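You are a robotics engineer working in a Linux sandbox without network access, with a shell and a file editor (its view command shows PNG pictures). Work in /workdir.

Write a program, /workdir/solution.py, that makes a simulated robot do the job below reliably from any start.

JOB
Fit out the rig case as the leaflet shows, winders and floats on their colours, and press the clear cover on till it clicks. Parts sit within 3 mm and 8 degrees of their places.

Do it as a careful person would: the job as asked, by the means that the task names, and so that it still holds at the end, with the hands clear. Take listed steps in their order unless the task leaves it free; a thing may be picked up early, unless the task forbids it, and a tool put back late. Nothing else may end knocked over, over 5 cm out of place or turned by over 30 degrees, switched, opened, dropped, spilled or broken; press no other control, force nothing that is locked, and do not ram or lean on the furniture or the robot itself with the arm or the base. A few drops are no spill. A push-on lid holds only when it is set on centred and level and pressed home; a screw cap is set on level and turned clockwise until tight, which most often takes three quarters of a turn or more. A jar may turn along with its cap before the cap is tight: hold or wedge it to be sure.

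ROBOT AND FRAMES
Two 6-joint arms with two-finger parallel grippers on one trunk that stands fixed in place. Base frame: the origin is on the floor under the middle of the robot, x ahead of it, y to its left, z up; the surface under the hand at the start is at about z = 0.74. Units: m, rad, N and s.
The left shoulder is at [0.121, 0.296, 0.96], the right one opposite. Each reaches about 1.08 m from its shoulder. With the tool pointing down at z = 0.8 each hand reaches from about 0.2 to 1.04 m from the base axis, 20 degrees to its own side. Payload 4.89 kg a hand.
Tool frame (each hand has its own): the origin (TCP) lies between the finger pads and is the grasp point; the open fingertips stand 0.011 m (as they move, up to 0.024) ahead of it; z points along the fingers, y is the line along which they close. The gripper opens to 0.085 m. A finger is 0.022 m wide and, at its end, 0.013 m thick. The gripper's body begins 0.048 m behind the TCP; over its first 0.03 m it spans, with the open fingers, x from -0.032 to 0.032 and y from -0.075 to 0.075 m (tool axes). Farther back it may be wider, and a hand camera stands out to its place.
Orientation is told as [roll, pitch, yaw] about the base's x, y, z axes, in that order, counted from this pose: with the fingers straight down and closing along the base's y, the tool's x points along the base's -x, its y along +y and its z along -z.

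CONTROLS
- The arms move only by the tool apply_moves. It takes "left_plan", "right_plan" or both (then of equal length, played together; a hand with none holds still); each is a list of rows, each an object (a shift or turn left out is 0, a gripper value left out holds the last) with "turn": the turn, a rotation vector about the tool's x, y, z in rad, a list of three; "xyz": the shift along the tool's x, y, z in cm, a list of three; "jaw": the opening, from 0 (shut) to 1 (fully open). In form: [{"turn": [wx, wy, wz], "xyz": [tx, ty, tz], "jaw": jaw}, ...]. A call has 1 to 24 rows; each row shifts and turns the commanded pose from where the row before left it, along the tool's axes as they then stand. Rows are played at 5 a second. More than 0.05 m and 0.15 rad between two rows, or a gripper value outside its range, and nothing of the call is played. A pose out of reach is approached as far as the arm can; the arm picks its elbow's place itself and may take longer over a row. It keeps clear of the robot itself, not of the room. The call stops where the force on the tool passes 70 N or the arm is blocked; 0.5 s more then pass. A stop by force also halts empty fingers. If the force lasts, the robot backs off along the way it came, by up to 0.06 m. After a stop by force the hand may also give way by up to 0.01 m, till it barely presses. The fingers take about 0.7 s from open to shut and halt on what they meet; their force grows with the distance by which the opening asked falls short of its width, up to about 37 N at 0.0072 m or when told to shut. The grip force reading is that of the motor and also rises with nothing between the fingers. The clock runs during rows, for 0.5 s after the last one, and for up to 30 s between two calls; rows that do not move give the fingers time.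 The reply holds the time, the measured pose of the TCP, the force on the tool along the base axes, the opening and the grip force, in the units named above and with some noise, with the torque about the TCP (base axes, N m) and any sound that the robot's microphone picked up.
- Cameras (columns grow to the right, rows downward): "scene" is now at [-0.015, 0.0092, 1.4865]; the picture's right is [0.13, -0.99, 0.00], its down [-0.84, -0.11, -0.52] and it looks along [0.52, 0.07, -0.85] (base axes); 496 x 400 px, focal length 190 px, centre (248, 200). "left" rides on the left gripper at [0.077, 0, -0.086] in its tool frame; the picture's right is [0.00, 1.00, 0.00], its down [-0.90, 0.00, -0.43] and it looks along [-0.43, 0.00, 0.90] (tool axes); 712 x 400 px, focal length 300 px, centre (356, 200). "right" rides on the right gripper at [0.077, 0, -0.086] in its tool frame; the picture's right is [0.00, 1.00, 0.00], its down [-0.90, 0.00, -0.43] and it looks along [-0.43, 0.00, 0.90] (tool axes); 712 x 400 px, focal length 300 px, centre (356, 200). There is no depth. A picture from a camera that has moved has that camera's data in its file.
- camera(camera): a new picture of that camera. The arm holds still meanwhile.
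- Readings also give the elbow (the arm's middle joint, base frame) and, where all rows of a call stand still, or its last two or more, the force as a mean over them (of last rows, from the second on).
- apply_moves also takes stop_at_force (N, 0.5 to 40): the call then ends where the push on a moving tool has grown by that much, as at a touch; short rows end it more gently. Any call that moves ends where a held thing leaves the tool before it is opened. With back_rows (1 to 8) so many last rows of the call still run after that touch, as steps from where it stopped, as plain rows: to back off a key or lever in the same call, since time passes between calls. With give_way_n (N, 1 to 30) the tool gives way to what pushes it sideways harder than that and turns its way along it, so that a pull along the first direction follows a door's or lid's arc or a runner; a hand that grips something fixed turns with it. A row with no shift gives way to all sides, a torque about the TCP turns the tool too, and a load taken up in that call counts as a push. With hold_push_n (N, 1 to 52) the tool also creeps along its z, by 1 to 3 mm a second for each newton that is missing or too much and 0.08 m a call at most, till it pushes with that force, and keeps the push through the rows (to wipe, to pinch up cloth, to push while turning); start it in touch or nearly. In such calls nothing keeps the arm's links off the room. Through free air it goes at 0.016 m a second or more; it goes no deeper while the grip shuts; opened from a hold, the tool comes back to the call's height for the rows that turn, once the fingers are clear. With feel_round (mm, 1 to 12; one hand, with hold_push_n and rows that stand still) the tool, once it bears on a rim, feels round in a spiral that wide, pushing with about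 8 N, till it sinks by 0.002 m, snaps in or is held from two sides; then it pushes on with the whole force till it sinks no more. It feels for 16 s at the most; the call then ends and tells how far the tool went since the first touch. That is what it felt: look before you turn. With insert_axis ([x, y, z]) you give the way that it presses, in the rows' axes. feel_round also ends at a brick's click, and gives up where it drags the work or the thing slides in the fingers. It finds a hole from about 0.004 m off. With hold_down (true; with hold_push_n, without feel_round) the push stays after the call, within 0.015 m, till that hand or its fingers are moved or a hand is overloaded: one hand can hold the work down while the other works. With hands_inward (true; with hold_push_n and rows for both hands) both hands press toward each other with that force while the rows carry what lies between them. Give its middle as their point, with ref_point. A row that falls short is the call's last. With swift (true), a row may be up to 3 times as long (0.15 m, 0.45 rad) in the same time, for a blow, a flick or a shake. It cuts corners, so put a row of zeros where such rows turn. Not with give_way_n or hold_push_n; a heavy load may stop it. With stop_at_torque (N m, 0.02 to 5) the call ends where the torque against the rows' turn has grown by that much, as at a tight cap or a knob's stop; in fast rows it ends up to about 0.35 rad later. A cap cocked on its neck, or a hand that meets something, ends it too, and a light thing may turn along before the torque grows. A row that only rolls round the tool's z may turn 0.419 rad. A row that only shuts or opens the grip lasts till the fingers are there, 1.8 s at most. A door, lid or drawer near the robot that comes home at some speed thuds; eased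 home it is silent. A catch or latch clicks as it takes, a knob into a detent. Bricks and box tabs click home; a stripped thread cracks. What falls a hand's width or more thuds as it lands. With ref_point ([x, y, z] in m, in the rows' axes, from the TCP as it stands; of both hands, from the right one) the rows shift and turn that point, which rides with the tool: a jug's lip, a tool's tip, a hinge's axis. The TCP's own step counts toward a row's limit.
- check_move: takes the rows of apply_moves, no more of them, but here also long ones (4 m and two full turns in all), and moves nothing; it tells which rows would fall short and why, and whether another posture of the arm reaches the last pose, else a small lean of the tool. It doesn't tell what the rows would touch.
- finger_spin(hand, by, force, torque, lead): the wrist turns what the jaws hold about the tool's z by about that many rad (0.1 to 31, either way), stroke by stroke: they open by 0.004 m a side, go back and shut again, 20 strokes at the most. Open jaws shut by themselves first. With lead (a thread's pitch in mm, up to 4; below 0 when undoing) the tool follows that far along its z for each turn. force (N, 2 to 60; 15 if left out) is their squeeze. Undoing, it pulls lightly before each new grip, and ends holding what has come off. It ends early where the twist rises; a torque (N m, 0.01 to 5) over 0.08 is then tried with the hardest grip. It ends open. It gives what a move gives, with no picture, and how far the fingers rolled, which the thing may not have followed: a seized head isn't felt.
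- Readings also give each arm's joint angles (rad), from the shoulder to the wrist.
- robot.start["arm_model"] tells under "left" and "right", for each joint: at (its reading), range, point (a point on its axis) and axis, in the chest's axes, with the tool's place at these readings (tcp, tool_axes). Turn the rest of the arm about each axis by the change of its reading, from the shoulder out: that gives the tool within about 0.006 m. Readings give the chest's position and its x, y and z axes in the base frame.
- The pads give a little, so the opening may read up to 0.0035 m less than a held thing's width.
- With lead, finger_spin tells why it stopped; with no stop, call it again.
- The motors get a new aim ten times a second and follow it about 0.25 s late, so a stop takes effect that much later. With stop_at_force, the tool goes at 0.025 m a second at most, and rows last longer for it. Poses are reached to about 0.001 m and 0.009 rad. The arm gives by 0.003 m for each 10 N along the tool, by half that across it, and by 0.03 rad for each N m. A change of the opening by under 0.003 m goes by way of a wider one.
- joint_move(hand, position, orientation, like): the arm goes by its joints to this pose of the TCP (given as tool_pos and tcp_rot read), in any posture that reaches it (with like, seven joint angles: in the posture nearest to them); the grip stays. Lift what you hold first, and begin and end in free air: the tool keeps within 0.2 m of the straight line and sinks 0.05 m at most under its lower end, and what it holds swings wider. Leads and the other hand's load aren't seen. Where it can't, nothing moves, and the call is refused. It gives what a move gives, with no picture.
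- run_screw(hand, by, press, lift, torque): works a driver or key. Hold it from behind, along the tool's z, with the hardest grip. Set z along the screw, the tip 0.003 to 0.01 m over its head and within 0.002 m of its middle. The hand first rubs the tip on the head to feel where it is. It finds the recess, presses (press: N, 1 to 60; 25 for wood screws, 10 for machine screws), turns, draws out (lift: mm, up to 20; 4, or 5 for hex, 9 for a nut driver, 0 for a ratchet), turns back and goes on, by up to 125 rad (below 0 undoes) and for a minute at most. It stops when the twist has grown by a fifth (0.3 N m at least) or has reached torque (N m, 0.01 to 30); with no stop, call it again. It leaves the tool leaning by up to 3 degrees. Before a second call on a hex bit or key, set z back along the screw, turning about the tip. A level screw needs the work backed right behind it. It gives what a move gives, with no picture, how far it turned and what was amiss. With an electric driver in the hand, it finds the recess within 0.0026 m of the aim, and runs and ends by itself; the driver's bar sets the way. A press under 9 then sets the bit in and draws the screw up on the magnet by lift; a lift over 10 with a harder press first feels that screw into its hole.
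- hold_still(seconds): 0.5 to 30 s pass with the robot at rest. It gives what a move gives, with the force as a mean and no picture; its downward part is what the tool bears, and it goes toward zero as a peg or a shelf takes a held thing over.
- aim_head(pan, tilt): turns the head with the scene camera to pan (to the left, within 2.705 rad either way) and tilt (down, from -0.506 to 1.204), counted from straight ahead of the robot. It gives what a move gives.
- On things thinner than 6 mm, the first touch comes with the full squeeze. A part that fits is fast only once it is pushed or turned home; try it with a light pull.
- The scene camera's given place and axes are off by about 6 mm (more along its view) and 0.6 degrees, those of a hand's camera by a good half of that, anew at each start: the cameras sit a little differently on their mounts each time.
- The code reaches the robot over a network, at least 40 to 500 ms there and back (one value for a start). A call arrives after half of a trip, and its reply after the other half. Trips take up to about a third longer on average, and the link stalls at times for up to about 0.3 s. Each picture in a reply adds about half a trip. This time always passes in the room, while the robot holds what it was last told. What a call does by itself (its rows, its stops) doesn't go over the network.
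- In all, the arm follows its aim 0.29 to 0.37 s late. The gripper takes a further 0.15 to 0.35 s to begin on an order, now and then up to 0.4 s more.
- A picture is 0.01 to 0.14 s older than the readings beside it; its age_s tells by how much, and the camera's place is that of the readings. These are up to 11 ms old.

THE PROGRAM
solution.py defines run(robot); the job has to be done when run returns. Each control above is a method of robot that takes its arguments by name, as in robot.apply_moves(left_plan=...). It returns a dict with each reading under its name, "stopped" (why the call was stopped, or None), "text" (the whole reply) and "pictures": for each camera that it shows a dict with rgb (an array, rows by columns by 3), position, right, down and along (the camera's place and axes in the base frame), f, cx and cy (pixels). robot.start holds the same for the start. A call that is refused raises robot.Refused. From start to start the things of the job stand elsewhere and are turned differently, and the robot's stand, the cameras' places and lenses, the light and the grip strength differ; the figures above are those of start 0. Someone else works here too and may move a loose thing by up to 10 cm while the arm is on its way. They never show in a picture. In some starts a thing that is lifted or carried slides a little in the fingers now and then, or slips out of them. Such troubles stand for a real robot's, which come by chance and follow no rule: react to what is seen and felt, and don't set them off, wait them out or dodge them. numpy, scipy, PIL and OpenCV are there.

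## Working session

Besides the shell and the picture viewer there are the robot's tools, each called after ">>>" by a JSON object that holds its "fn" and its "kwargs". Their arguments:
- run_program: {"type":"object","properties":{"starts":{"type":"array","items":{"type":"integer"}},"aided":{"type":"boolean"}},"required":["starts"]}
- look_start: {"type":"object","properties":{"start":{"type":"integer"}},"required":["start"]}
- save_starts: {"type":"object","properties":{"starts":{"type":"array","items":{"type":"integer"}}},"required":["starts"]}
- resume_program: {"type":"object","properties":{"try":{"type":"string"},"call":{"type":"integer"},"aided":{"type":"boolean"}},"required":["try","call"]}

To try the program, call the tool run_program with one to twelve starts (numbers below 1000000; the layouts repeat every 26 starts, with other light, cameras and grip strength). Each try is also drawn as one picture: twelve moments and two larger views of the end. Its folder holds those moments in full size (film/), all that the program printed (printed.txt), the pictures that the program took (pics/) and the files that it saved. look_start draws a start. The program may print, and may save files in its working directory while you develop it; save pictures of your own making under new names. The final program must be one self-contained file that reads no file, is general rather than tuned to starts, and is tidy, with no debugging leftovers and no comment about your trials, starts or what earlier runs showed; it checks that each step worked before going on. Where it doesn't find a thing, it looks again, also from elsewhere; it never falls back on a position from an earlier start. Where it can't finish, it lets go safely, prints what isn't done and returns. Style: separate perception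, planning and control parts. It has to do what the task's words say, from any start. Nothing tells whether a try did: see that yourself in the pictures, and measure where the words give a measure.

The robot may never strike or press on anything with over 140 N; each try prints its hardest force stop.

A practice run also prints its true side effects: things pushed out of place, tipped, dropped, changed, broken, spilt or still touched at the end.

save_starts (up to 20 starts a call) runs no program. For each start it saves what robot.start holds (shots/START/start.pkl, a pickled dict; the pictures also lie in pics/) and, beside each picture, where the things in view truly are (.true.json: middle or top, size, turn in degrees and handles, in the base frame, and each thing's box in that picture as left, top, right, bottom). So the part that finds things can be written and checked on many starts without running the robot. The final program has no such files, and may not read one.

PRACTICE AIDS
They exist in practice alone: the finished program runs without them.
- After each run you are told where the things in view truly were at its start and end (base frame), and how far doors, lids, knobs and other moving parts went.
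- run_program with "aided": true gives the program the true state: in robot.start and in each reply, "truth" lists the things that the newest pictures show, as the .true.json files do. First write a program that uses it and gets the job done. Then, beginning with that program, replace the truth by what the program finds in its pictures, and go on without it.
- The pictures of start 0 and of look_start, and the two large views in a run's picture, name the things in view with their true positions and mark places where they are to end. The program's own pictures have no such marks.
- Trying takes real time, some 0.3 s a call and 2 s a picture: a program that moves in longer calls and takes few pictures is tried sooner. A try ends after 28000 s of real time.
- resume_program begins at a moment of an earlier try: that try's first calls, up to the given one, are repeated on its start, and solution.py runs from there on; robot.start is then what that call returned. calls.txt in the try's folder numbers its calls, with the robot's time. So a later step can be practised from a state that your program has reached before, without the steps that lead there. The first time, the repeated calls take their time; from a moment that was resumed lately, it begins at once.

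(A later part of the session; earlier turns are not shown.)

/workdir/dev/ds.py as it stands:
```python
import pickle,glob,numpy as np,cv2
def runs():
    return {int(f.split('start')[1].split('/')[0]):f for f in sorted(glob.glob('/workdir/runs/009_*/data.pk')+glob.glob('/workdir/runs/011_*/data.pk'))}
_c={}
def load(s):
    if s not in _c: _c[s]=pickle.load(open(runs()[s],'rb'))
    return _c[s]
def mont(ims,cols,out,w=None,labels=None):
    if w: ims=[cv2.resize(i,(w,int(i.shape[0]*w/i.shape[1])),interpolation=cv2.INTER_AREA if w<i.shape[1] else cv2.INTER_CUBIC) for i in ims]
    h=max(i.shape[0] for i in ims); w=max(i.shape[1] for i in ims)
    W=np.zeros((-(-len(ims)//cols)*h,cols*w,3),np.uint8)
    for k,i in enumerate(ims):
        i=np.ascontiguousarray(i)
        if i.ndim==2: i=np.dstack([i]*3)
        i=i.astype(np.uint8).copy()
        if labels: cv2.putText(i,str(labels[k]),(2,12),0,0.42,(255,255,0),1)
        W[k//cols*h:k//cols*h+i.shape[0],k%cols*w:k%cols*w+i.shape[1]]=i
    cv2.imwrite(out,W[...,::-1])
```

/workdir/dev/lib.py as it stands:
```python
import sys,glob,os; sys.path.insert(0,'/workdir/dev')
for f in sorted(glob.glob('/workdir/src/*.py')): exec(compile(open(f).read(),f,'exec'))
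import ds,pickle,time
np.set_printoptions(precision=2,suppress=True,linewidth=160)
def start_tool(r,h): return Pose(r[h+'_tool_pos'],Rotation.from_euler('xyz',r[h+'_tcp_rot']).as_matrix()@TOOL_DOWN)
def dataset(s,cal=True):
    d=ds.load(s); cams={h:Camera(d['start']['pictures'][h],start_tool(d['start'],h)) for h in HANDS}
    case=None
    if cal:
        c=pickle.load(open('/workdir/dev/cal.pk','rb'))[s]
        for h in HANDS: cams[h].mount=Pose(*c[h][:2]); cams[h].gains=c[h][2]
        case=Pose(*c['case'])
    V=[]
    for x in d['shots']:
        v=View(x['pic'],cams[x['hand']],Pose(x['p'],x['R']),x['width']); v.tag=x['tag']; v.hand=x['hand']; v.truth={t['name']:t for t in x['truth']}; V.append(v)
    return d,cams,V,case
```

```bash
cd /workdir && cat src/c1_camera.py src/c3_things.py
```

```text
# ---------------------------------------------------------------- perception: cameras

TABLE_GREENNESS = 0.04
EDGE_STEP = 0.06
LA, LB, LC, LD = 24, 0.6, 0.0, 1.0


def above(value, limit, width):
    return np.clip((value - limit) / width + 0.5, 0, 1)


def below(value, limit, width):
    return 1 - above(value, limit, width)


def greenness(red, blue):
    return -0.77 * red - 0.64 * blue


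def warmth(red, blue):
    return 0.64 * red - 0.77 * blue


def grey(red, blue):
    return below(np.abs(warmth(red, blue) - 0.03), 0.22, 0.1) * below(np.abs(greenness(red, blue)), 0.13, 0.06)


def neutral(red, blue):
    return grey(red, blue) * below(greenness(red, blue), 0.018, 0.022)


PAINTS = {
    "red": lambda r, b, v: above(r, 0.6, 0.3) * above(b + 0.42 * r, 0, 0.15),
    "orange": lambda r, b, v: above(r, 0.47, 0.14) * below(b + 0.42 * r, 0, 0.15),
    "yellow": lambda r, b, v: below(b, -0.8, 0.25) * below(np.abs(r - 0.13), 0.3, 0.12),
    "green": lambda r, b, v: below(r, -0.4, 0.3) * below(b - 0.5 * r, 0, 0.15),
    "blue": lambda r, b, v: above(b, 0.3, 0.2) * below(r, -0.05, 0.1),
    "line": lambda r, b, v: below(r, -0.4, 0.3) * above(b - 0.5 * r, 0, 0.15) * below(b, 0.2, 0.2),
    "wood": lambda r, b, v: below(np.abs(r - 0.27), 0.15, 0.06) * below(np.abs(b + 0.47), 0.25, 0.08),
    "table": lambda r, b, v: grey(r, b) * above(greenness(r, b), 0.015, 0.015) * below(v, 1.45, 0.2),
    "white": lambda r, b, v: np.maximum(grey(r, b) * above(v, 1.35, 0.3),
                                        grey(r, b) * above(warmth(r, b) - 2 * greenness(r, b), 0.025, 0.05) * above(v, 0.9, 0.3)),
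    "pale": lambda r, b, v: neutral(r, b) * above(v, 0.65, 0.3),
    "dull": lambda r, b, v: (below(np.log(v) + 8 * greenness(r, b) + 0.6 * warmth(r, b), -0.24, 0.64)
                             * below(np.hypot(r, b), 0.4, 0.2)),
    "lead": lambda r, b, v: (below(np.log(v) + LA * greenness(r, b) + LB * warmth(r, b), LC, LD)
                             * below(np.hypot(r, b), 0.4, 0.2)),
    "black": lambda r, b, v: below(np.hypot(r, b), 0.5, 0.3) * below(v, 0.62, 0.25),
}


class Camera:
    """A hand camera: its place on the tool and its white balance, both refined on the case."""

    def __init__(self, picture, tool):
        axes = np.array([picture["right"], picture["down"], picture["along"]]).T
        self.given = tool.inverse() @ Pose(picture["position"], turn(turn_vector(axes)))
        self.mount = self.given
        self.gains = np.ones(3, np.float32)


class View:
    """One picture of a hand camera, with the pose and opening of the hand that took it."""

    def __init__(self, picture, camera, tool, opening):
        self.raw = np.asarray(picture["rgb"])
        self.focal = picture["f"]
        self.middle = np.array([picture["cx"], picture["cy"]]) - 0.5
        self.camera, self.tool, self.opening = camera, tool, opening
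        self.maps = {}

    @property
    def pose(self):
        return self.tool @ self.camera.mount

    def rgb(self):
        return self.raw.astype(np.float32) * self.camera.gains

    def brightness(self):
        return np.log(self.raw.max(2).astype(np.float32) + 10)

    def tones(self):
        """Red and blue against green (as logarithms), and brightness against the work surface."""
        smooth = cv2.GaussianBlur(self.rgb, (0, 0), 0.7) + 4
        red, blue = (cv2.GaussianBlur(np.log(smooth[..., k] / smooth[..., 1]), (0, 0), 0.6) for k in (0, 2))
        value = smooth.max(2)
        table = (PAINTS["table"](red, blue, 1) * self.clear > 0.3)
        surface = table | (PAINTS["wood"](red, blue, 1) * self.clear > 0.5)
        level = np.median(value[surface] if surface.mean() > 0.03 else value[self.clear > 0])
        if table.mean() > 0.08:
            tint = np.clip(np.median(greenness(red, blue)[table]) - TABLE_GREENNESS, -0.015, 0.02)
            red, blue = red + 0.77 * tint, blue + 0.64 * tint
        return red, blue, value / level

    def glints(self):
        """How strongly (0 to 1) a small bright spot shines at or next to each pixel."""
        spots = np.minimum(*(cv2.morphologyEx(self.brightness, cv2.MORPH_TOPHAT, np.ones(line))
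                             for line in ((1, 9), (9, 1))))
        return np.clip(cv2.GaussianBlur(cv2.dilate(spots, np.ones((5, 5))), (0, 0), 1) / 0.5, 0, 1)

    def edges(self):
        """How clearly an edge runs through each pixel: cosine and sine of twice its normal's angle."""
        smooth = cv2.GaussianBlur(np.log(self.rgb + 12), (0, 0), 0.7)
        x, y = (cv2.Sobel(smooth, -1, *order) / 8 for order in ((1, 0), (0, 1)))
        doubled = (x * x - y * y).sum(2), 2 * (x * y).sum(2)
        return [cv2.GaussianBlur(part / (np.hypot(*doubled) + EDGE_STEP ** 2), (0, 0), 0.8) for part in doubled]

    def paint(self, *names):
        """How well (0 to 1) each pixel matches one of these paints."""
        if names not in self.maps:
            self.maps[names] = np.minimum(sum(PAINTS[name](*self.tones) for name in names), 1)
        return self.maps[names]

    def clear(self):
        """1 where the picture isn't taken up by the hand's own fingers."""
        fingers = [self.tool.outward(box_corners(*box)) for box in finger_boxes(self.opening)]
        return 1 - self.covered(fingers, 4)

    def covered(self, bodies, margin):
        """1 in and round the outlines of convex bodies, each given by its corner points."""
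        mask = np.zeros(self.raw.shape[:2], np.float32)
        for corners in bodies:
            outline = cv2.convexHull(np.round(self.project(corners)).astype(np.int32))
            cv2.fillConvexPoly(mask, outline, 1)
        return cv2.dilate(mask, np.ones((2 * margin + 1,) * 2, np.uint8))

    def project(self, points):
        local = self.pose.inward(points)
        return self.focal * local[..., :2] / np.maximum(local[..., 2:], 0.01) + self.middle

    def sample(self, image, pixels):
        """The image's values at the pixels; 0 outside of it."""
        form = pixels.shape[:-1] + image.shape[2:]
        if pixels.size == 0:
            return np.zeros(form, np.float32)
        grid = pixels.astype(np.float32).reshape(-1, *pixels.shape[-2:])
        return cv2.remap(image, grid, None, cv2.INTER_LINEAR).reshape(form)

    def at(self, image, points):
        return self.sample(image, self.project(points))

    def slopes(self, points, normals):
        """How far each point's pixel moves along its normal for a shift of the point."""
        pose = self.pose
        local = pose.inward(points)
        along = -(normals * local[:, :2]).sum(1) / local[:, 2]
        return (np.column_stack([normals, along]) * self.focal / local[:, 2:]) @ pose.R.T


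def floor_grid(low, high, height, step):
    """Points of a level grid, indexed by y and x."""
    x, y = np.meshgrid(np.arange(low[0], high[0], step), np.arange(low[1], high[1], step))
    return np.stack([x, y, np.full_like(x, height)], -1)


def best_offsets(strength, offsets, reach, merit=1.0):
    """Place, index and height of each row's best peak, preferring those near the middle."""
    peaks = np.zeros(strength.shape, bool)
    peaks[:, 1:-1] = (strength[:, 1:-1] >= strength[:, :-2]) & (strength[:, 1:-1] > strength[:, 2:])
    nearness = np.exp(-0.5 * (offsets / (0.8 * reach)) ** 2)
    best = (peaks * np.sqrt(np.maximum(strength, 0)) * merit * nearness).argmax(1)
    index = np.arange(len(best)), best.clip(1, len(offsets) - 2)
    before, peak, after = (strength[index[0], index[1] + k] for k in (-1, 0, 1))
    between = np.clip((before - after) / np.minimum(2 * (before - 2 * peak + after), -1e-6), -1, 1)
    return offsets[best] + between * (offsets[1] - offsets[0]), index, peak * peaks[index]


def robust_step(jacobian, misses, scale, stiffness, strain):
    """Gauss-Newton step on the misses, with springs of this stiffness against the strain."""
    step = np.zeros(jacobian.shape[1])
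    for _ in range(4):
        weighted = jacobian.T / (1 + ((misses - jacobian @ step) / scale) ** 2)
        step = np.linalg.solve(weighted @ jacobian + np.diag(stiffness),
                               weighted @ misses - stiffness * strain)
    return step


# ---------------------------------------------------------------- perception: the other things

def outline(view, shape, pose, spacing):
    """For each piece the points along its visible outline, with their normals in the picture."""
    loops = []
    for own, paints in shape.pieces:
        points = pose.outward(own)
        pixels = view.project(points)
        order = cv2.convexHull(pixels.astype(np.float32), returnPoints=False)[:, 0]
        loop = np.r_[order, order[0]]
        sides = np.diff(pixels[loop], axis=0)
        marks = np.r_[0, np.cumsum(np.linalg.norm(sides, axis=1))]
        at = np.linspace(0, marks[-1], int(np.clip(marks[-1] / spacing, 8, 250)), endpoint=False) + 0.01
        side = (np.searchsorted(marks, at) - 1).clip(0, len(order) - 1)
        samples = np.stack([np.interp(at, marks, points[loop, k]) for k in range(3)], 1)
        distance = np.linalg.norm(points.mean(0) - view.pose.p)
        loops.append((distance, samples, side, pixels[order], unit(sides[:, ::-1] * [1, -1]), paints))
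    for distance, samples, side, _, normals, paints in loops:
        shown = np.ones(len(samples), bool)
        if shape.kind == "winder":
            shown &= np.abs(pose.inward(samples)[:, 2]) > 3.5 * MM
        for other, _, _, corners, facing, _ in loops:
            if other < distance:
                shown &= (view.project(samples) @ facing.T - (corners * facing).sum(1)).max(1) > 1
        yield samples[shown], normals[side[shown]], paints


def match_outline(view, clear, shape, pose, reach, floor):
    """Where the picture has the thing's outline: points, slopes, misses and how sure each is."""
    scale = view.focal / max(np.linalg.norm(pose.p - view.pose.p), 0.05)
    reach = max(2.0, reach * scale)
    offsets = np.arange(-np.ceil(reach) - 2, np.ceil(reach) + 2.01, 0.5)
    for points, normals, paints in outline(view, shape, pose, 2):
        pixels = view.project(points)
        sighted = (view.sample(clear, pixels) > 0.99) & (points[:, 2] > floor)
        if sighted.sum() < 2:
            continue
        points, normals = points[sighted], normals[sighted]
        lines = pixels[sighted, None] + offsets[:, None] * normals[:, None]
        colour, paint = view.sample(view.rgb, lines), view.sample(view.paint(*paints), lines)
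        colour = cv2.blur(colour, (1, 3))
        inner, outer = colour[:, 3:-5], colour[:, 5:-3]
        contrast = np.linalg.norm(outer - inner, axis=2) / ((outer + inner).max(2) / 2 + 15)
        merit = (0.1 + 0.9 * paint[:, :-8]) * (1 - 0.7 * paint[:, 8:]) * view.sample(clear, lines)[:, 4:-4]
        misses, index, strength = best_offsets(contrast, offsets[4:-4], reach, merit)
        yield points, view.slopes(points, normals), misses, merit[index] * np.minimum(strength / 0.09, 1)


# How firmly a fit is tied to its guess: along, then about, the three axes.
LOOSE = np.array([1e3, 1e3, 1e3, 3.0, 3.0, 3.0])
RESTING = np.array([1e3, 1e3, 1e12, 1e9, 1e9, 3.0])
LEVEL = np.array([1e3, 1e3, 1e3, 1e9, 1e9, 3.0])
FAR, NEAR = (7, 5, 3, 2, 1.2), (2.5, 1.5, 1.2, 1.2)
LENGTHWISE = (7, 4, 22, 14) + FAR


def fit_shape(sights, shape, guess, stiffness, reaches, axes=np.eye(3), floor=0.0):
    """How well (0 to 1) the thing's outline meets the views near the guess, and at which pose.

    Sights are views with their masks. Reaches (mm) tell how far edges are sought in each round."""
    pose, score = guess, 0.0
    for reach in reaches:
        matches = [match for view, clear in sights
                   for match in match_outline(view, clear, shape, pose, reach * MM, floor)]
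        if not matches:
            return 0.0, guess
        points, slopes, misses, sure = (np.concatenate(column) for column in zip(*matches))
        rows = np.hstack([slopes @ axes, np.cross(points - pose.p, slopes) @ axes])
        strain = np.r_[(pose.p - guess.p) @ axes, turn_vector(pose.R @ guess.R.T) @ axes]
        weight = np.sqrt(sure)
        step = robust_step(rows * weight[:, None], misses * weight, 0.4 * reach, stiffness, strain)
        pose = pose.nudged(np.r_[axes @ step[:3], axes @ step[3:]])
        score = np.sum(sure / (1 + (misses - rows @ step) ** 4)) / max(len(sure), 30)
    return score, pose


W_EDGE, W_PAINT, W_GLINT = 0.6, 0.4, 0.15


def probes(view, shape, pose):
    """Pixels, layers of evidence and weights whose sum tells whether the thing is at this pose."""
    scale = view.focal / np.linalg.norm(pose.p - view.pose.p)
    loops = list(outline(view, shape, pose, max(2, 0.12 * shape.reach * scale)))
    points, normals = (np.vstack([loop[k] for loop in loops]) for k in (0, 1))
    pixels, (x, y), painted = view.project(points), normals.T, len(loops[0][0])
    band = normals[:painted] * max(1.5, 1.8 * MM * scale)
    found = [(pixels, layer, W_EDGE * part / max(len(x), 1)) for layer, part in enumerate((x * x - y * y, 2 * x * y))]
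    found += [(pixels[:painted] + reach * band, 2, W_PAINT * share / max(painted, 1))
              for reach, share in ((-1, 0.5), (-2, 0.5), (1, -0.8))]
    if shape.kind == "sinker":
        found.append((view.project(pose.outward([[0, 0, shape.size[2] / 2 - 2.5 * MM]])), 3, W_GLINT))
    return (np.vstack([places for places, _, _ in found]),
            *(np.concatenate([np.broadcast_to(probe[k], len(probe[0])) for probe in found]) for k in (1, 2)))


def sweep(sights, shape, guesses, shifts):
    """For each guess the shift that fits the views best: a list of scores and poses."""
    middle = np.mean([guess.p for guess in guesses], 0) + shifts.mean(0)
    gain, count = np.zeros((2, len(guesses), len(shifts)), np.float32)
    for view, clear in sights:
        centre = view.project(middle)
        moved = [view.project(guess.p + shifts) - centre for guess in guesses]
        marks = [probes(view, shape, Pose(middle, guess.R)) for guess in guesses]
        size = int(max(np.abs(mark[0] - centre).max(initial=1) for mark in marks)) + 2
        span = int(np.abs(moved).max()) + 2
        if size + span > 400:
            continue
        window = floor_grid([-size - span] * 2, [size + span + 1] * 2, 0, 1)[..., :2] + centre
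        shown = view.sample(clear, window)
        layers = np.stack([view.sample(layer, window) * shown
                           for layer in (*view.edges, view.paint(*shape.pieces[0][1]), view.glints)])
        cuts = np.lib.stride_tricks.sliding_window_view(layers, (2 * span + 1,) * 2, (1, 2))
        shown = cv2.blur(shown, (size, size))
        for k, (pixels, layer, weights) in enumerate(marks):
            columns, rows = np.round(pixels - centre).astype(int).T + size
            response = np.einsum("k,kij->ij", weights.astype(np.float32), cuts[layer, rows, columns])
            gain[k] += view.sample(response, moved[k] + span)
            count[k] += view.sample(shown, moved[k] + span + size)
    scores = gain / np.maximum(count, 0.7 * len(sights))
    return [(row.max(), guess.shifted(shifts[row.argmax()])) for guess, row in zip(guesses, scores)]


def shift_grid(span, lifts=(0.0,)):
    return np.vstack([floor_grid([-span] * 2, [span + MM / 2] * 2, lift, 1.25 * MM).reshape(-1, 3) for lift in lifts])


def rate(sights, shape, fit):
    """A fit's score with the paint inside the outline, and a sinker's eye, counted in."""
    score, pose = fit
    return (0.5 * score + 0.5 * sweep(sights, shape, [pose], np.zeros((1, 3)))[0][0]) * (1 if len(sights) > 1 else 0.8), pose


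def presence(views, paints, grid):
    """Share of the views in which each point of the grid shows these paints."""
    seen = sum(view.at(view.clear, grid) for view in views)
    painted = sum(view.at(view.paint(*paints) * view.clear, grid) for view in views)
    return painted / np.maximum(seen, min(len(views), 1.5))


def patches(views, paints, low, high, height, radius, count):
    """Middles of the likeliest patches of these paints and of about this radius."""
    step = 2 * MM
    grid = floor_grid(np.subtract(low, 0.04), np.add(high, 0.04), height, step)
    share = presence(views, paints, grid) ** 2
    size = radius / step
    stand_out = cv2.GaussianBlur(share, (0, 0), 0.6 * size) - cv2.GaussianBlur(share, (0, 0), 2 * size)
    peaks = stand_out == cv2.dilate(stand_out, np.ones((2 * int(size) + 3,) * 2, np.uint8))
    peaks &= (stand_out > 0.06) & (grid[..., :2] > low).all(2) & (grid[..., :2] < high).all(2)
    return grid[peaks][np.argsort(-stand_out[peaks])[:count]]


def spot_oblongs(views, paints, low, high, height, size, border, step):
    """Level poses, well apart, at which an oblong of these paints stands out from its border."""
    half = int(np.hypot(*size) / 2 / step + border / step) + 1
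    grid = floor_grid(np.subtract(low, half * step), np.add(high, half * step), height, step)
    share = presence(views, paints, grid)
    cells = floor_grid([-half] * 2, [half + 1] * 2, 0, 1) * step
    yaws, scores = np.radians(np.arange(-90, 90, 2)), []
    for yaw in yaws:
        beyond = (np.abs(cells @ yawed(yaw))[..., :2] - np.divide(size, 2)).max(2)
        inside, round_it = beyond < step / 2, (beyond > step) & (beyond < step + border)
        template = (inside / inside.sum() - round_it / round_it.sum()).astype(np.float32)
        scores.append(cv2.matchTemplate(share, template, cv2.TM_CCORR))
    best, turned = np.max(scores, 0), np.argmax(scores, 0)
    poses = []
    while best.max() > 0.25 and len(poses) < 3:
        row, column = np.unravel_index(best.argmax(), best.shape)
        poses.append(level_pose(*grid[row + half, column + half], yaws[turned[row, column]]))
        cv2.circle(best, (int(column), int(row)), int(0.6 * size[0] / step), 0, -1)
    return poses
```

```bash
cd /workdir && cat src/c2_case.py; cat dev/ex.py dev/t_stuck.py dev/lg.sh; ls dev/ex_*
```

```text
# ---------------------------------------------------------------- perception: the case

CASE_POINTS, CASE_OUTWARD = case_edges()


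def around(point, radius):
    return np.subtract(point[:2], radius), np.add(point[:2], radius)


def ranked(fits):
    return sorted(fits, key=lambda fit: -fit[0])


def best_of(fits):
    return max(fits, key=lambda fit: fit[0], default=(0.0, None))


def ridges(views, grid):
    """How much each point of the grid is brighter than what lies round it."""
    total = 0
    for view in views:
        flat = view.at(view.brightness, grid)
        seen = cv2.erode(view.at(view.clear, grid), np.ones((7, 7), np.uint8))
        contrast = cv2.GaussianBlur(flat, (0, 0), 0.6) - cv2.GaussianBlur(flat, (0, 0), 2.0)
        total = total + seen * np.tanh(contrast / 0.08)
    return total


def spot_case(views, low, high, lifts=(0.0,)):
    """The level pose within these bounds at which the case's walls best match bright ridges.

    The lifts make up for a camera whose height is in doubt."""
    step, half = 2 * MM, 75
    grid = floor_grid(np.subtract(low, half * step), np.add(high, half * step), TABLE + 21 * MM, step)
    maps = [ridges(views, grid + lift * UP) for lift in lifts]
    fits = []
    for yaw in np.radians(np.arange(0, 360, 2)):
        crests = (CASE_POINTS - 1.5 * MM * CASE_OUTWARD) @ yawed(yaw).T
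        columns, rows = np.round(crests[:, :2] / step).astype(int).T + half
        template = np.zeros((2 * half + 1,) * 2, np.float32)
        np.add.at(template, (rows, columns), 1)
        for shown in maps:
            _, score, _, (column, row) = cv2.minMaxLoc(cv2.matchTemplate(shown, template, cv2.TM_CCORR))
            fits.append((score, level_pose(*grid[row + half, column + half, :2], TABLE, yaw)))
    return best_of(fits)[1]


def match_case(view, case, clear, reach):
    """The case's edge points in sight: those met in the picture, where, and along which normals."""
    points, outward = case.outward(CASE_POINTS), CASE_OUTWARD @ case.R.T
    pixels = view.project(points)
    along = view.project(points + 1e-4 * np.cross(UP, outward)) - pixels
    normals = unit(along[:, ::-1] * [-1, 1])
    offsets = np.arange(-reach - 0.5, reach + 0.51, 0.25)
    profile = view.sample(view.brightness, pixels[:, None] + offsets[:, None] * normals[:, None])
    misses, _, drop = best_offsets(profile[:, :-4] - profile[:, 4:], offsets[2:-2], reach)
    sighted = view.sample(clear, pixels) > 0.99
    met = sighted & (drop > 0.05)
    return CASE_POINTS[met], (pixels + misses[:, None] * normals)[met], normals[met], sighted.sum()


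def fit_case(views, guesses, bodies=(), calibrate=False):
    """The case's pose from a guess for each view, and the share of its edges that are met.

    With calibrate, the camera's mount is fitted along with it."""
    camera, case = views[0].camera, guesses[0]
    clears = [view.clear * (1 - view.covered(bodies, 2)) for view in views]
    stiffness = np.r_[1, 1, 1e12, 1e12, 1e12, 1, np.full(6, 1e4 if calibrate else 1e12)]
    for reach, scale in ((5, 4), (4, 2), (3, 1), (3, 0.6), (2, 0.4), (2, 0.4)):
        rows, misses, sighted = [], [], 0
        for view, guess, clear in zip(views, guesses, clears):
            own, pixels, normals, count = match_case(view, guess, clear, reach)
            points = case.outward(own)
            slopes = view.slopes(points, normals)
            rows.append(np.hstack([slopes, np.cross(points - case.p, slopes), -slopes @ view.tool.R,
                                   -np.cross(points - view.pose.p, slopes) @ view.tool.R]))
            misses.append(((pixels - view.project(points)) * normals).sum(1))
            sighted += count
        misses = np.concatenate(misses)
        strain = np.r_[np.zeros(6), camera.mount.p - camera.given.p,
                       turn_vector(camera.mount.R @ camera.given.R.T)] * calibrate
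        step = robust_step(np.vstack(rows), misses, scale, stiffness, strain)
        case = level_pose(*(case.p + step[:3])[:2], TABLE, case.yaw + step[5])
        guesses = [case] * len(views)
        if calibrate:
            camera.mount = camera.mount.nudged(step[6:])
    return case, np.sum(np.abs(misses) < 0.8) / max(sighted, 150)


def fit_mount(views, near):
    """Fit a camera's mount to its views of the case, beginning with those that agree on where that is."""
    guesses = [fit_case([view], [spot_case([view], *around(near, 0.11), (-8 * MM, 0, 8 * MM))])[0] for view in views]
    agreeing = max(([k for k, other in enumerate(guesses) if np.linalg.norm(other.p - guess.p) < 0.018
                     and abs(wrap(other.yaw - guess.yaw)) < 0.06] for guess in guesses), key=len)
    case, _ = fit_case([views[k] for k in agreeing], [guesses[k] for k in agreeing], calibrate=True)
    return fit_case(views, [case] * len(views), calibrate=True)


def white_balance(views, case):
    """Gains that make the bare floor of the empty case grey."""
    floor = case.outward(floor_grid((-0.1, -0.018), (0.1, 0.005), CASE_FLOOR * MM, 3 * MM).reshape(-1, 3))
    colours = [view.at(view.raw.astype(np.float32), floor)[view.at(view.clear, floor) > 0.99] for view in views]
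    colour = np.median(np.vstack(colours), 0)
    return (colour.mean() / colour).astype(np.float32)


def read_colours(views, case):
    """The colours of the case's pockets and of its posts, in their order."""
    def best_order(colours, marks):
        shown = np.array([[np.mean([view.at(view.paint(colour), case.outward(mark * MM)) for view in views])
                           for colour in colours] for mark in marks])
        order = max(itertools.permutations(range(len(colours))), key=lambda order: shown[range(len(order)), order].sum())
        return [colours[k] for k in order]

    pocket_floor = floor_grid((-6, -15), (7, 16), CASE_FLOOR, 3).reshape(-1, 3)
    return (best_order(WINDER_COLOURS, [pocket_floor + [x, y, 0] for x, y in POCKETS]),
            best_order(FLOAT_COLOURS, [6 * circle(16) + post[:3] for post in POSTS]))
exec(open('/workdir/dev/rp.py').read())
def unplain(d):
    f=lambda p: p and Pose(*p); sc=Scene(); sc.case,sc.board,sc.leaflet=f(d['case']),f(d['board']),f(d['leaflet'])
    sc.poses={k:f(v) for k,v in d['poses'].items()}; sc.seats={k:f(v) for k,v in d['seats'].items()}; sc.seated=set(d['seated']); return sc
def examines(run):
    D=pickle.load(open(f'/workdir/dev/ex_{run}.pk','rb')); L=load_log(run); cams={}
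    for h,(p,R,g) in D['cams'].items():
        c=Camera.__new__(Camera); c.mount=c.given=Pose(p,R); c.gains=g; cams[h]=c
    r=L[0][2]; chest=Pose(r["chest position"], np.array(r["chest axes"]).T); arms={h:Kinematics(r["arm_model"][h],chest) for h in HANDS}
    for e in D['ex']:
        idx=shots(L,e['i']-14,e['i'])[-2:]
        e['views']=lambda idx=idx:[view_at(L,i,cams) for i in idx]; e['sc']=unplain(e['scene']); e['guess']=Pose(*e['guess']); e['pose']=e['got'][1] and Pose(*e['got'][1]); e['arms']=arms; e['run']=run; e['L']=L; e['cams']=cams
        yield e
exec(open('/workdir/dev/ex.py').read())
cases=[('021_start115',116),('021_start115',192),('021_start120',211),('021_start122',319),('021_start122',346),('021_start122',403),('021_start118',289)]
if len(sys.argv)>1: cases=[(a.split(':')[0],int(a.split(':')[1])) for a in sys.argv[1:]]
rows=[]
for run,i in cases:
    e=min(examines(run),key=lambda e:abs(e['i']-i)); V=e['views'](); sc=e['sc']; p=e['pose']; n=e['name']
    ims=[drawfit(v,n,p,p.p,r=75,z=2) for v in V]
    T=Terrain(obstacles(sc,[n])); c=np.round((p.p[:2]-T.CORNER)/MM).astype(int)
    h=T.heights[c[1]-75:c[1]+75,c[0]-75:c[0]+75]; im=cv2.resize(np.dstack([h*4]*3),None,fx=2,fy=2,interpolation=0)
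    for pts,_ in SHAPES[n].pieces:
        hull=cv2.convexHull(np.round(((p.outward(pts)[:,:2]-T.CORNER)/MM-c+75)*2).astype(np.int32)); cv2.polylines(im,[hull],True,(0,255,0))
    im=np.ascontiguousarray(im.transpose(1,0,2)[::-1,::-1]); cv2.putText(im,f"{run[-3:]} {e['i']} {n}",(2,14),0,0.5,(255,255,0))
    rows.append(np.vstack(ims+[im]))
from PIL import Image
Image.fromarray(np.hstack(rows).astype(np.uint8)).save('/workdir/v/a.png')
#!/bin/bash
# lg.sh run pattern
grep -v "^left_\|^right_\|^head\|^stopped" runs/$1*/log.txt | grep -E "$2" | sed -E 's/ at \[[^]]*\]//; s/ +/ /g; s/true tilt/tt/; s/time: .*//' | cut -c1-${3:-150}
dev/ex_020_start29.pk
dev/ex_020_start33.pk
dev/ex_020_start52.pk
dev/ex_020_start92.pk
dev/ex_021_start115.pk
dev/ex_021_start118.pk
dev/ex_021_start120.pk
dev/ex_021_start122.pk
dev/ex_021_start129.pk
```

```bash
cd /workdir && dev/lg.sh 022_start141 "survey|red winder|touched|cover" 170 | head -70; ls runs/022_start141
```

```text
 [67] survey cover 0.00 tilt 0.0 yaw -23.1 | err [325.6 -51.7 0. ] tt 0 yaw -84.0
 [67] survey long divider 0.00 tilt 0.0 yaw -90.0 | err [-0.4 0.3 0.1] tt 0 yaw -90.0
 [67] survey short divider 0.00 tilt 0.0 yaw -89.6 | err [-0.1 0.3 0.7] tt 0 yaw -90.0
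 [67] survey blue winder 0.00 tilt 89.7 yaw 81.4 | err [-0.3 1. 2.5] tt 0 yaw -10.0
 [67] survey red winder 0.00 tilt 89.9 yaw 79.1 | err [-0.1 0.1 -1.1] tt 0 yaw 170.0
 [67] survey green winder 0.00 tilt 91.2 yaw 142.6 | err [-0.2 0.1 -0.7] tt 0 yaw 47.0
 [67] survey orange winder 0.00 tilt 89.9 yaw 7.6 | err [-0.1 0.5 0.6] tt 0 yaw -83.0
 [67] survey yellow winder 0.00 tilt 90.0 yaw 87.6 | err [-0.5 1. 0. ] tt 0 yaw -95.0
 [67] survey tub 0.00 tilt 0.0 yaw 0.8 | err [ 0. 0.3 -0. ] tt 0 yaw -114.0
 [67] survey orange float 0.00 tilt 0.0 yaw -1.6 | err [-0.3 0.7 0. ] tt 0 yaw 36.0
 [67] survey white float 0.00 tilt 0.0 yaw -40.4 | err [-0.1 0.3 0. ] tt 0 yaw 161.0
 [67] survey large sinker 0.00 tilt 0.0 yaw -7.0 | err [ 0.1 0.7 -0. ] tt 0 yaw 176.0
 [67] survey medium sinker 0.00 tilt 0.0 yaw -27.7 | err [ 0.7 0.5 -0. ] tt 0 yaw -94.0
 [129] examine red winder 0.50 tilt 91.1 yaw -94.2 | err [-1.6 0.3 17.2] tt 90 yaw -179.0
 [138] sighted red winder 0.74 tilt 2.6 yaw -0.2 | err [-0.4 0.5 1.4] tt 90 yaw -179.0
 [144] examine red winder 0.73 tilt 1.4 yaw 1.4 | err [-0.2 0. 0.3] tt 90 yaw -179.0
 [152] confirm red winder 0.48 tilt 0.8 yaw 0.1 | err [-0.5 0.4 0.7] tt 90 yaw -179.0
 [158] gripped red winder 0.00 tilt 1.4 yaw -28.6 | err [0.2 0. 0.3] tt 90 yaw 167.0
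 [170] examine red winder 0.92 tilt 1.0 yaw -0.6 | err [-0.3 -0.1 1. ] tt 90 yaw -73.0
 [176] confirm red winder 0.76 tilt 3.3 yaw 0.6 | err [0.8 0. 1.5] tt 90 yaw -73.0
 touched [ 0.22 0.88 49.73]
red winder: the fingers touched something on the way down
 [193] examine red winder 0.96 tilt 0.4 yaw 2.3 | err [-0.2 -0.2 0.4] tt 90 yaw -73.0
 [199] confirm red winder 0.74 tilt 6.5 yaw 2.2 | err [-0.2 -0.6 1. ] tt 90 yaw -73.0
 touched [-0.17 0.73 49.92]
red winder: the fingers touched something on the way down
 [216] examine red winder 0.95 tilt 0.9 yaw 3.5 | err [ 0.1 -0.3 0.7] tt 90 yaw -73.0
 [222] confirm red winder 0.75 tilt 0.8 yaw 3.9 | err [-0.3 -0. 0.4] tt 90 yaw -73.0
 touched [ 0.05 1.72 42.05]
red winder: the fingers touched something on the way down
 [239] examine red winder 0.96 tilt 3.1 yaw -2.6 | err [ 0. -0.2 0.2] tt 90 yaw -73.0
 [245] confirm red winder 0.77 tilt 4.0 yaw -2.7 | err [-0.2 -0.8 0.8] tt 90 yaw -73.0
 touched [ 1.53 0.27 37.82]
red winder: the fingers touched something on the way down
 [262] examine red winder 0.96 tilt 0.0 yaw -0.6 | err [ 0.2 -0.2 0. ] tt 90 yaw -73.0
 [268] confirm red winder 0.72 tilt 5.1 yaw -0.9 | err [ 0.1 -1.1 0.9] tt 90 yaw -73.0
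 touched [ 0.83 0.83 30.74]
red winder: the fingers touched something on the way down
 [285] examine red winder 0.96 tilt 0.0 yaw 1.1 | err [ 0.1 -0.2 0. ] tt 90 yaw -73.0
 [291] confirm red winder 0.73 tilt 2.0 yaw 1.8 | err [0.4 0.1 0.5] tt 90 yaw -73.0
 touched [ 0.55 1.55 47.14]
red winder: the fingers touched something on the way down
 [308] examine red winder 0.96 tilt 1.5 yaw 0.7 | err [-0.2 -0.3 0.7] tt 90 yaw -73.0
 [314] confirm red winder 0.77 tilt 3.3 yaw -0.7 | err [-0.2 -0.3 0.2] tt 90 yaw -73.0
 touched [-0.2 -0.37 25.29]
red winder: the fingers touched something on the way down
 [332] examine red winder 0.96 tilt 0.0 yaw 1.6 | err [ 0.1 -0.2 0. ] tt 90 yaw -73.0
 [338] confirm red winder 0.73 tilt 3.0 yaw 5.2 | err [0.5 0.1 1.4] tt 90 yaw -73.0
 touched [ 0.65 0.49 36.64]
red winder: the fingers touched something on the way down
 [355] examine red winder 0.96 tilt 0.9 yaw 2.5 | err [-0.2 -0.2 0.7] tt 90 yaw -73.0
 [361] confirm red winder 0.73 tilt 3.2 yaw 3.3 | err [-0.2 -0.9 0.7] tt 90 yaw -73.0
 touched [ 0.21 0.03 25.47]
red winder: the fingers touched something on the way down
 [731] examine red winder 0.96 tilt 1.3 yaw -1.3 | err [-0.2 -0.1 0.3] tt 90 yaw -73.0
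 [737] confirm red winder 0.75 tilt 0.9 yaw -1.8 | err [ 0.1 -0.3 0. ] tt 90 yaw -73.0
 [742] gripped red winder 0.00 tilt 1.3 yaw -46.3 | err [-0.3 -0.1 0.3] tt 90 yaw 54.0
 [755] examine red winder 0.93 tilt 90.0 yaw -67.2 | err [ 0.6 0.1 -0.6] tt 48 yaw -157.0
 [761] confirm red winder 0.74 tilt 90.1 yaw 113.3 | err [-0.4 1.4 3.1] tt 48 yaw -157.0
 [767] gripped red winder 0.00 tilt 90.0 yaw -157.0 | err [ 0.4 0. -0.6] tt 48 yaw -157.0
 [770] held red winder 0.00 tilt 90.0 yaw 178.5 | err [-0.3 -0.2 -0.6] tt 48 yaw -88.0
 [772] held red winder 0.00 tilt 90.0 yaw 178.4 | err [ 0.3 0.1 -0.5] tt 48 yaw -88.0
 [777] seated? red winder 0.64 tilt 90.0 yaw -23.6 | err [-0.5 0.4 -0. ] tt 45 yaw -88.0
 [783] seated? red winder 0.57 tilt 90.0 yaw 96.2 | err [-1. -0. -0.] tt 45 yaw -88.0
 [791] examine cover 0.01 tilt 0.0 yaw -22.7 | err [325.8 -50.1 -0. ] tt 0 yaw -84.0
 [809] sighted cover 0.10 tilt 0.0 yaw 87.1 | err [-357.5 532.3 20. ] tt 0 yaw -84.0
 [809] sighted cover 0.10 tilt 0.0 yaw -90.1 | err [-372. 289.9 0. ] tt 0 yaw -84.0
 [809] sighted cover 0.10 tilt 0.0 yaw -91.6 | err [-370.3 556.6 0. ] tt 0 yaw -84.0
 [827] sighted cover 0.88 tilt 0.0 yaw -84.2 | err [-0.2 0.5 0. ] tt 0 yaw -84.0
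 [833] examine cover 0.87 tilt 0.0 yaw -84.2 | err [-0.3 0.6 0. ] tt 0 yaw -84.0
calls.txt
film
film.png
log.txt
log0000.pk
log0150.pk
log0300.pk
log0450.pk
log0600.pk
log0750.pk
pics
printed.txt
solution.py
```

```bash
cd /workdir && dev/lg.sh 022_start136 "sinker" 170 | head -30; cat dev/wrap.py dev/rp.py dev/dump.py
```

```text
 [73] survey medium sinker 0.00 tilt 0.0 yaw 14.7 | err [ 0.5 -0.9 -0. ] tt 0 yaw -165.0
 [73] survey large sinker 0.00 tilt 0.0 yaw 2.4 | err [-0.2 -0.1 -0. ] tt 0 yaw -51.0
 [73] survey small sinker 0.00 tilt 0.0 yaw 2.7 | err [-0.3 0. 0. ] tt 0 yaw 34.0
 [353] examine small sinker 0.71 tilt 0.0 yaw -4.3 | err [-0.3 -0. 0. ] tt 0 yaw 34.0
 [353] rival large sinker 0.36 tilt 90.0 yaw 3.8 | err [-39.9 233.2 -11. ] tt 0 yaw -51.0
 [353] rival medium sinker 0.40 tilt 90.0 yaw 172.9 | err [107.9 -85.7 -2. ] tt 0 yaw -165.0
small sinker: the fingers can't get at it
 [359] examine medium sinker 0.64 tilt 0.0 yaw 61.0 | err [ 0.3 -0.8 -0. ] tt 0 yaw -165.0
 [359] rival small sinker 0.52 tilt 8.8 yaw -47.1 | err [-101.2 85.7 -5.5] tt 0 yaw 34.0
 [359] rival large sinker 0.32 tilt 0.0 yaw -0.9 | err [-153.8 316.9 -9. ] tt 0 yaw -51.0
 [365] confirm medium sinker 0.48 tilt 0.0 yaw 48.8 | err [ 0.4 -0.4 -0. ] tt 0 yaw -165.0
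 [368] gripped medium sinker 0.00 tilt 0.0 yaw 1.0 | err [ 0.3 -0.3 0. ] tt 0 yaw -165.0
 [371] held medium sinker 0.00 tilt 0.2 yaw -59.8 | err [-0.2 -0.2 1.7] tt 0 yaw 134.0
 [374] held medium sinker 0.00 tilt 0.2 yaw -59.8 | err [0.2 0.3 1.2] tt 0 yaw 134.0
 [382] seated? medium sinker 0.32 tilt 0.0 yaw -105.6 | err [-0.1 0.3 -0. ] tt 0 yaw 132.0
 [388] examine large sinker 0.65 tilt 0.0 yaw 21.3 | err [-0.3 0. -0. ] tt 0 yaw -51.0
 [388] rival small sinker 0.37 tilt 0.0 yaw -3.7 | err [ 54.1 -233.4 0. ] tt 0 yaw 34.0
 [394] confirm large sinker 0.53 tilt 0.0 yaw 8.0 | err [-0.7 0.3 -0. ] tt 0 yaw -51.0
 [398] gripped large sinker 0.00 tilt 0.0 yaw -38.7 | err [-0.5 -0.3 -0. ] tt 0 yaw -51.0
 [401] held large sinker 0.00 tilt 0.4 yaw -75.0 | err [-0. 0.5 -0. ] tt 0 yaw -87.0
 [404] held large sinker 0.00 tilt 0.4 yaw -75.0 | err [ 0.4 -0.2 0.8] tt 0 yaw -87.0
 [412] seated? large sinker 0.36 tilt 0.0 yaw -101.9 | err [ 0.2 -0.3 0. ] tt 0 yaw -87.0
 [490] seated? medium sinker 0.37 tilt 0.0 yaw -91.9 | err [ 0.4 -1.5 -0. ] tt 0 yaw 132.0
 [490] seated? large sinker 0.36 tilt 0.0 yaw -95.9 | err [ 0.2 -0.5 0. ] tt 0 yaw -88.0
 [496] examine small sinker 0.70 tilt 0.0 yaw -21.5 | err [-0.4 -0.3 0. ] tt 0 yaw 34.0
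small sinker: the fingers can't get at it
 [506] seated? medium sinker 0.33 tilt 0.0 yaw -114.6 | err [ 0. -1.8 0. ] tt 0 yaw 132.0
 [506] seated? large sinker 0.38 tilt 0.0 yaw -109.4 | err [ 0.2 -0.4 0. ] tt 0 yaw -88.0
 [512] examine small sinker 0.71 tilt 0.0 yaw -6.7 | err [-0.1 -0.2 0. ] tt 0 yaw 34.0
small sinker: the fingers can't get at it


import pickle, traceback, time
np.set_printoptions(precision=2, suppress=True, linewidth=200)
_log = []; _truth = {}; _T = {"n": 0}
_names = {"spare hook tub": "tub", "clear cover": "cover"}
def note(what, name, score, pose):
    t = _truth.get(name)
    if pose is None: print(f"  [{_T['n']}]", what, name, "none"); return
    o = f"  [{_T['n']}] {what} {name} {score:.2f} at {(pose.p*1000).round(1)} tilt {np.degrees(np.arccos(np.clip(pose.axis[2],-1,1))):.1f} yaw {np.degrees(pose.yaw):.1f}"
    if t: o += f" | err {((pose.p-t['centre'])*1000).round(1)} true tilt {t['tilt']} yaw {t['yaw']}"
    print(o)
class _Rec:
    def __init__(s, r): s.r = r; s.start = r.start; s.Refused = r.Refused; s.keep("start", {}, r.start)
    def keep(s, m, k, rep):
        d = dict(rep)
        if d.get("pictures"): d["pictures"] = {c: {**p, "rgb": cv2.imencode(".png", np.asarray(p["rgb"]))[1]} for c, p in d["pictures"].items()}
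        for t in d.get("truth") or []: _truth[_names.get(t["name"], t["name"].replace("rig ", ""))] = t
        _log.append((m, k, d)); _T["n"] = len(_log) - 1
        if m == "apply_moves" and (rep["stopped"] and "stop_at_force" not in k): print(f"  [{_T['n']}] STOP", rep["stopped"])
        if m == "apply_moves":
            for key in rep:
                if "sound" in key or "hear" in key: print(f"  [{_T['n']}] SOUND", rep[key])
    def __getattr__(s, m):
        def f(**k):
            rep = getattr(s.r, m)(**k); s.keep(m, k, rep); return rep
        return f
_run = run
def run(robot):
    import builtins
    out = open("log.txt", "w"); real = builtins.print
    def both(*a, **k):
        real(*a, file=out, flush=True)
        if not str(a[0]).startswith((" ", "ca")): real(*a)
    globals()["print"] = both
    try: _run(_Rec(robot))
    except Exception: both("CRASH " + traceback.format_exc()[-1500:])
    finally:
        for k in range(0, len(_log), 150): pickle.dump(_log[k:k + 150], open(f"log{k:04d}.pk", "wb"))
        both(" cpu", round(time.process_time()))
exec(open('/workdir/dev/lib.py').read())
def load_log(run):
    d=glob.glob(f'/workdir/runs/{run}*')[0]
    L=[x for f in sorted(glob.glob(d+'/log*.pk')) for x in pickle.load(open(f,'rb'))]
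    for m,k,r in L:
        for p in (r.get('pictures') or {}).values(): p['png']=p['rgb']; p['rgb']=None
    return L
def pic(L,i,c=None):
    r=L[i][2]['pictures']; p=dict(r[c or L[i][1]['camera']]); p['rgb']=cv2.imdecode(p['png'],1); return p
_w=open('/workdir/dev/wrap.py').read(); exec(_w[:_w.index('class _Rec')])
class Done(Exception): pass
class Replay:
    class Refused(Exception): pass
    def __init__(s,L,upto=None): s.L=L; s.i=0; s.upto=upto or len(L)-1; s.start=s.rep(0)
    def rep(s,i):
        d=dict(s.L[i][2])
        if d.get('pictures'): d['pictures']={c:pic(s.L,i,c) for c in d['pictures']}
        for t in d.get("truth") or []: _truth[_names.get(t["name"], t["name"].replace("rig ", ""))] = t
        _T['n']=i; return d
    def __getattr__(s,m):
        def f(**k):
            s.i+=1
            if s.i>s.upto: raise Done()
            if s.L[s.i][0]!=m: print('DIVERGED at',s.i,m,s.L[s.i][0]); raise Done()
            return s.rep(s.i)
        return f
def replay(run,upto=None):
    L=load_log(run); job=Job(Replay(L,upto))
    try: job.do()
    except Done: pass
    return job,L
def reading(L,i):
    while 'left_tool_pos' not in L[i][2]: i-=1
    return L[i][2]
def view_at(L,i,cams):
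    h=L[i][1]['camera']; r=reading(L,i); v=View(pic(L,i),cams[h],start_tool(r,h),r[h+'_gripper_width']); v.hand=h; v.i=i
    v.truth={_names.get(t["name"], t["name"].replace("rig ", "")):t for t in L[i][2].get('truth',[])}; return v
def cams_of(run):
    f=f'/tmp/cams_{run}.pk'
    if not os.path.exists(f):
        L=load_log(run); hands={}
        rb=Replay(L); rd=dict(rb.start); out={}
        for h in HANDS:
            c=Camera(rd['pictures'][h],start_tool(rd,h)); idx=[i for i,(m,k,r) in enumerate(L) if m=='camera' and k['camera']==h][:8]
            V=[view_at(L,i,{h:c}) for i in idx]; V=[v for v in V if v.pose.p[2]<1.05][:6]
            t=[v.truth['case'] for v in V if 'case' in v.truth][0]; g=level_pose(*t['centre'][:2],TABLE,np.radians(t['yaw']))
            case,sc=fit_case(V,[fit_case([v],[spot_case([v],*around(g.p,0.05))])[0] for v in V],calibrate=True)
            out[h]=(c.mount.p,c.mount.R,white_balance(V,case))
        pickle.dump(out,open(f,'wb'))
    o=pickle.load(open(f,'rb')); cams={}
    for h in HANDS:
        c=Camera.__new__(Camera); c.mount=c.given=Pose(*o[h][:2]); c.gains=o[h][2]; cams[h]=c
    return cams
def crop(v,p,r=60,z=3):
    c=np.round(v.project(np.array(p))).astype(int); im=np.pad(np.clip(v.rgb*110/np.median(v.rgb),0,255),((400,400),(400,400),(0,0)))
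    c=np.clip(c,-300,[1000,700])
    return cv2.resize(im[c[1]+400-r:c[1]+400+r,c[0]+400-r:c[0]+400+r],None,fx=z,fy=z,interpolation=cv2.INTER_CUBIC).clip(0,255)
def shots(L,a,b): return [i for i in range(a,min(b+1,len(L))) if L[i][0]=='camera']
def drawfit(v,name,pose,centre,r=55,z=3,paint=None,col=(0,255,0),im=None):
    c=np.round(v.project(np.array(centre))).astype(int)
    if im is None:
        if paint is None: im=crop(v,centre,r,z)
        else: im=np.dstack([cv2.resize(np.pad(paint*255,400)[c[1]+400-r:c[1]+400+r,c[0]+400-r:c[0]+400+r],None,fx=z,fy=z)]*3)
    im=np.ascontiguousarray(im).astype(np.uint8)
    if pose is not None:
        for pts,_,_ in outline(v,SHAPES[name],pose,3):
            for p in (v.project(pts)-c+r+0.5)*z: cv2.circle(im,(int(p[0]),int(p[1])),1,col,-1)
    return im
def scene_of(L,i,without=()):
    T={}
    for m,k,r in L[:i+1]:
        for t in r.get('truth') or []: T[_names.get(t["name"], t["name"].replace("rig ", ""))]=t
    sc=Scene(); lp=lambda t:level_pose(*t['centre'][:2],TABLE,np.radians(t['yaw']))
    sc.case=lp(T['case']); sc.board=lp(T['case parts board'])
    return sc,T
# dump.py RUN : replay with the run's own solution and pickle every examine's views and scene
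import sys,os,glob,pickle,copy
run=sys.argv[1]; d=glob.glob(f'/workdir/runs/{run}*')[0]; src=open(sys.argv[2]).read()
_rp=open('/workdir/dev/rp.py').read(); os.chdir(d); _RUN=run
exec(src); exec(_rp[_rp.index('def load_log'):_rp.index('_w=open')]); exec(_rp[_rp.index('class Done'):_rp.index('def reading')])
def plain(sc):
    f=lambda p: p and (p.p,p.R)
    return dict(case=f(sc.case),board=f(sc.board),leaflet=f(sc.leaflet),poses={k:f(v) for k,v in sc.poses.items()},seats={k:f(v) for k,v in sc.seats.items()},seated=set(sc.seated))
out=[]; _fc=Scene.fit_closely
def fc(self,name,views,guess):
    r=_fc(self,name,views,guess); out.append(dict(i=_T['n'],name=name,scene=plain(self),guess=(guess.p,guess.R),got=(r[0],r[1] and (r[1].p,r[1].R)),truth=_truth.get(name))); return r
Scene.fit_closely=fc
print=lambda *a,**k:None
job,L=replay(_RUN)
pickle.dump(dict(ex=out,cams={h:(c.camera.mount.p,c.camera.mount.R,c.camera.gains) for h,c in job.hands.items()}),open(f'/workdir/dev/ex_{_RUN}.pk','wb'))
sys.stdout.write(f'{_RUN} {len(out)} {_T["n"]} of {len(L)}\n')
```

```bash
cd /workdir && for r in runs/02[012]_*; do echo -n "$(basename $r) "; grep "survey cover" $r/log.txt | sed -E 's/ +/ /g' | cut -c1-150 | tr '\n' ' '; echo; done; cat dev/lib.py; cat /tmp/d1.txt /tmp/d2.txt
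```

```text
020_start29  [70] survey cover 0.00 at [ 627. -132.9 782. ] tilt 0.0 yaw -86.7 | err [ 0. 0.1 -0. ] true tilt 0 yaw -87.0 
020_start33  [70] survey cover 0.00 at [ 579.9 -265.9 782. ] tilt 0.0 yaw 72.8 | err [-0.1 1.1 -0. ] true tilt 0 yaw -107.0 
020_start52  [70] survey cover 0.00 at [520.3 -98.2 782. ] tilt 0.0 yaw 83.4 | err [-50.7 22.8 -0. ] true tilt 0 yaw -96.0 
020_start92  [74] survey cover 0.00 at [ 489.8 -327. 782. ] tilt 0.0 yaw 86.9 | err [-0.2 1. -0. ] true tilt 0 yaw -93.0 
021_start104  [70] survey cover 0.00 at [520.2 -97.7 782. ] tilt 0.0 yaw 83.3 | err [ 0.2 0.3 -0. ] true tilt 0 yaw -97.0 
021_start107  [70] survey cover 0.00 at [ 627.3 -132.9 782. ] tilt 0.0 yaw -86.9 | err [ 0.3 0.1 -0. ] true tilt 0 yaw -87.0 
021_start109  [73] survey cover 0.00 at [ 487.9 -221.4 782. ] tilt 0.0 yaw -86.9 | err [-1.1 0.6 -0. ] true tilt 0 yaw -87.0 
021_start110  [76] survey cover 0.00 at [ 532.2 -282.2 782. ] tilt 0.0 yaw -76.7 | err [ 0.2 0.8 -0. ] true tilt 0 yaw -77.0 
021_start111  [70] survey cover 0.00 at [ 580. -266.2 782. ] tilt 0.0 yaw 73.1 | err [ 0. 0.8 -0. ] true tilt 0 yaw -107.0 
021_start114  [67] survey cover 0.00 at [ 600.4 -363.2 782. ] tilt 0.0 yaw 86.7 | err [-1.6 1.8 0. ] true tilt 0 yaw -93.0 
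021_start115  [67] survey cover 0.00 at [ 542. -320.4 782. ] tilt 0.0 yaw -88.3 | err [ 0. 0.6 -0. ] true tilt 0 yaw -88.0 
021_start118  [76] survey cover 0.00 at [ 490.3 -327.5 782. ] tilt 0.0 yaw 86.6 | err [ 0.3 0.5 -0. ] true tilt 0 yaw -93.0 
021_start120  [70] survey cover 0.00 at [ 489.8 -152.7 782. ] tilt 0.0 yaw -77.4 | err [-1.2 0.3 -0. ] true tilt 0 yaw -77.0 
021_start122  [64] survey cover 0.00 at [ 678.1 -243.6 782. ] tilt 0.0 yaw -78.6 | err [-0.9 0.4 -0. ] true tilt 0 yaw -79.0 
021_start124 
021_start129  [70] survey cover 0.00 at [ 646.5 -155.5 782. ] tilt 0.0 yaw 87.2 | err [-0.5 -0.5 -0. ] true tilt 0 yaw -93.0 
022_start133  [70] survey cover 0.00 at [ 627.5 -132.5 782. ] tilt 0.0 yaw -86.7 | err [ 0.5 0.5 -0. ] true tilt 0 yaw -87.0 
022_start135  [73] survey cover 0.00 at [ 488.6 -221.4 782. ] tilt 0.0 yaw -87.1 | err [-0.4 0.6 -0. ] true tilt 0 yaw -87.0 
022_start136  [73] survey cover 0.00 at [ 531.5 -282.5 782. ] tilt 0.0 yaw -76.7 | err [-0.5 0.5 -0. ] true tilt 0 yaw -77.0 
022_start137  [70] survey cover 0.00 at [ 579.7 -266.2 782. ] tilt 0.0 yaw 72.9 | err [-0.3 0.8 -0. ] true tilt 0 yaw -107.0 
022_start139  [67] survey cover 0.00 at [ 556.2 -302.2 783.5] tilt 11.7 yaw 85.7 | err [6.2 0.8 1.5] true tilt 0 yaw -95.0 
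022_start140  [67] survey cover 0.00 at [ 601. -364.5 782. ] tilt 0.0 yaw 86.9 | err [-1. 0.5 -0. ] true tilt 0 yaw -93.0 
022_start141  [67] survey cover 0.00 at [ 851.6 -437.7 782. ] tilt 0.0 yaw -23.1 | err [325.6 -51.7 0. ] true tilt 0 yaw -84.0 
022_start142  [70] survey cover 0.00 at [ 574. -236.5 782. ] tilt 0.0 yaw 87.7 | err [-0. 0.5 -0. ] true tilt 0 yaw -92.0 
022_start143  [70] survey cover 0.00 at [ 622.1 -331.8 782. ] tilt 0.0 yaw -70.9 | err [ 0.1 0.2 -0. ] true tilt 0 yaw 109.0 
022_start146  [70] survey cover 0.00 at [ 490.4 -152.4 782. ] tilt 0.0 yaw -77.4 | err [-0.6 0.6 0. ] true tilt 0 yaw -77.0 
022_start148  [64] survey cover 0.00 at [ 677.9 -243.5 782. ] tilt 0.0 yaw -78.8 | err [-1.1 0.5 0. ] true tilt 0 yaw -79.0 
022_start150  [70] survey cover 0.00 at [ 650.9 -147.7 782. ] tilt 0.0 yaw 83.7 | err [-0.1 0.3 -0. ] true tilt 0 yaw -96.0 
import sys,glob,os; sys.path.insert(0,'/workdir/dev')
for f in sorted(glob.glob('/workdir/src/*.py')): exec(compile(open(f).read(),f,'exec'))
import ds,pickle,time
np.set_printoptions(precision=2,suppress=True,linewidth=160)
def start_tool(r,h): return Pose(r[h+'_tool_pos'],Rotation.from_euler('xyz',r[h+'_tcp_rot']).as_matrix()@TOOL_DOWN)
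def dataset(s,cal=True):
    d=ds.load(s); cams={h:Camera(d['start']['pictures'][h],start_tool(d['start'],h)) for h in HANDS}
    case=None
    if cal:
        c=pickle.load(open('/workdir/dev/cal.pk','rb'))[s]
        for h in HANDS: cams[h].mount=Pose(*c[h][:2]); cams[h].gains=c[h][2]
        case=Pose(*c['case'])
    V=[]
    for x in d['shots']:
        v=View(x['pic'],cams[x['hand']],Pose(x['p'],x['R']),x['width']); v.tag=x['tag']; v.hand=x['hand']; v.truth={t['name']:t for t in x['truth']}; V.append(v)
    return d,cams,V,casegrep: runs/021_start124/log.txt: No such file or directory
```

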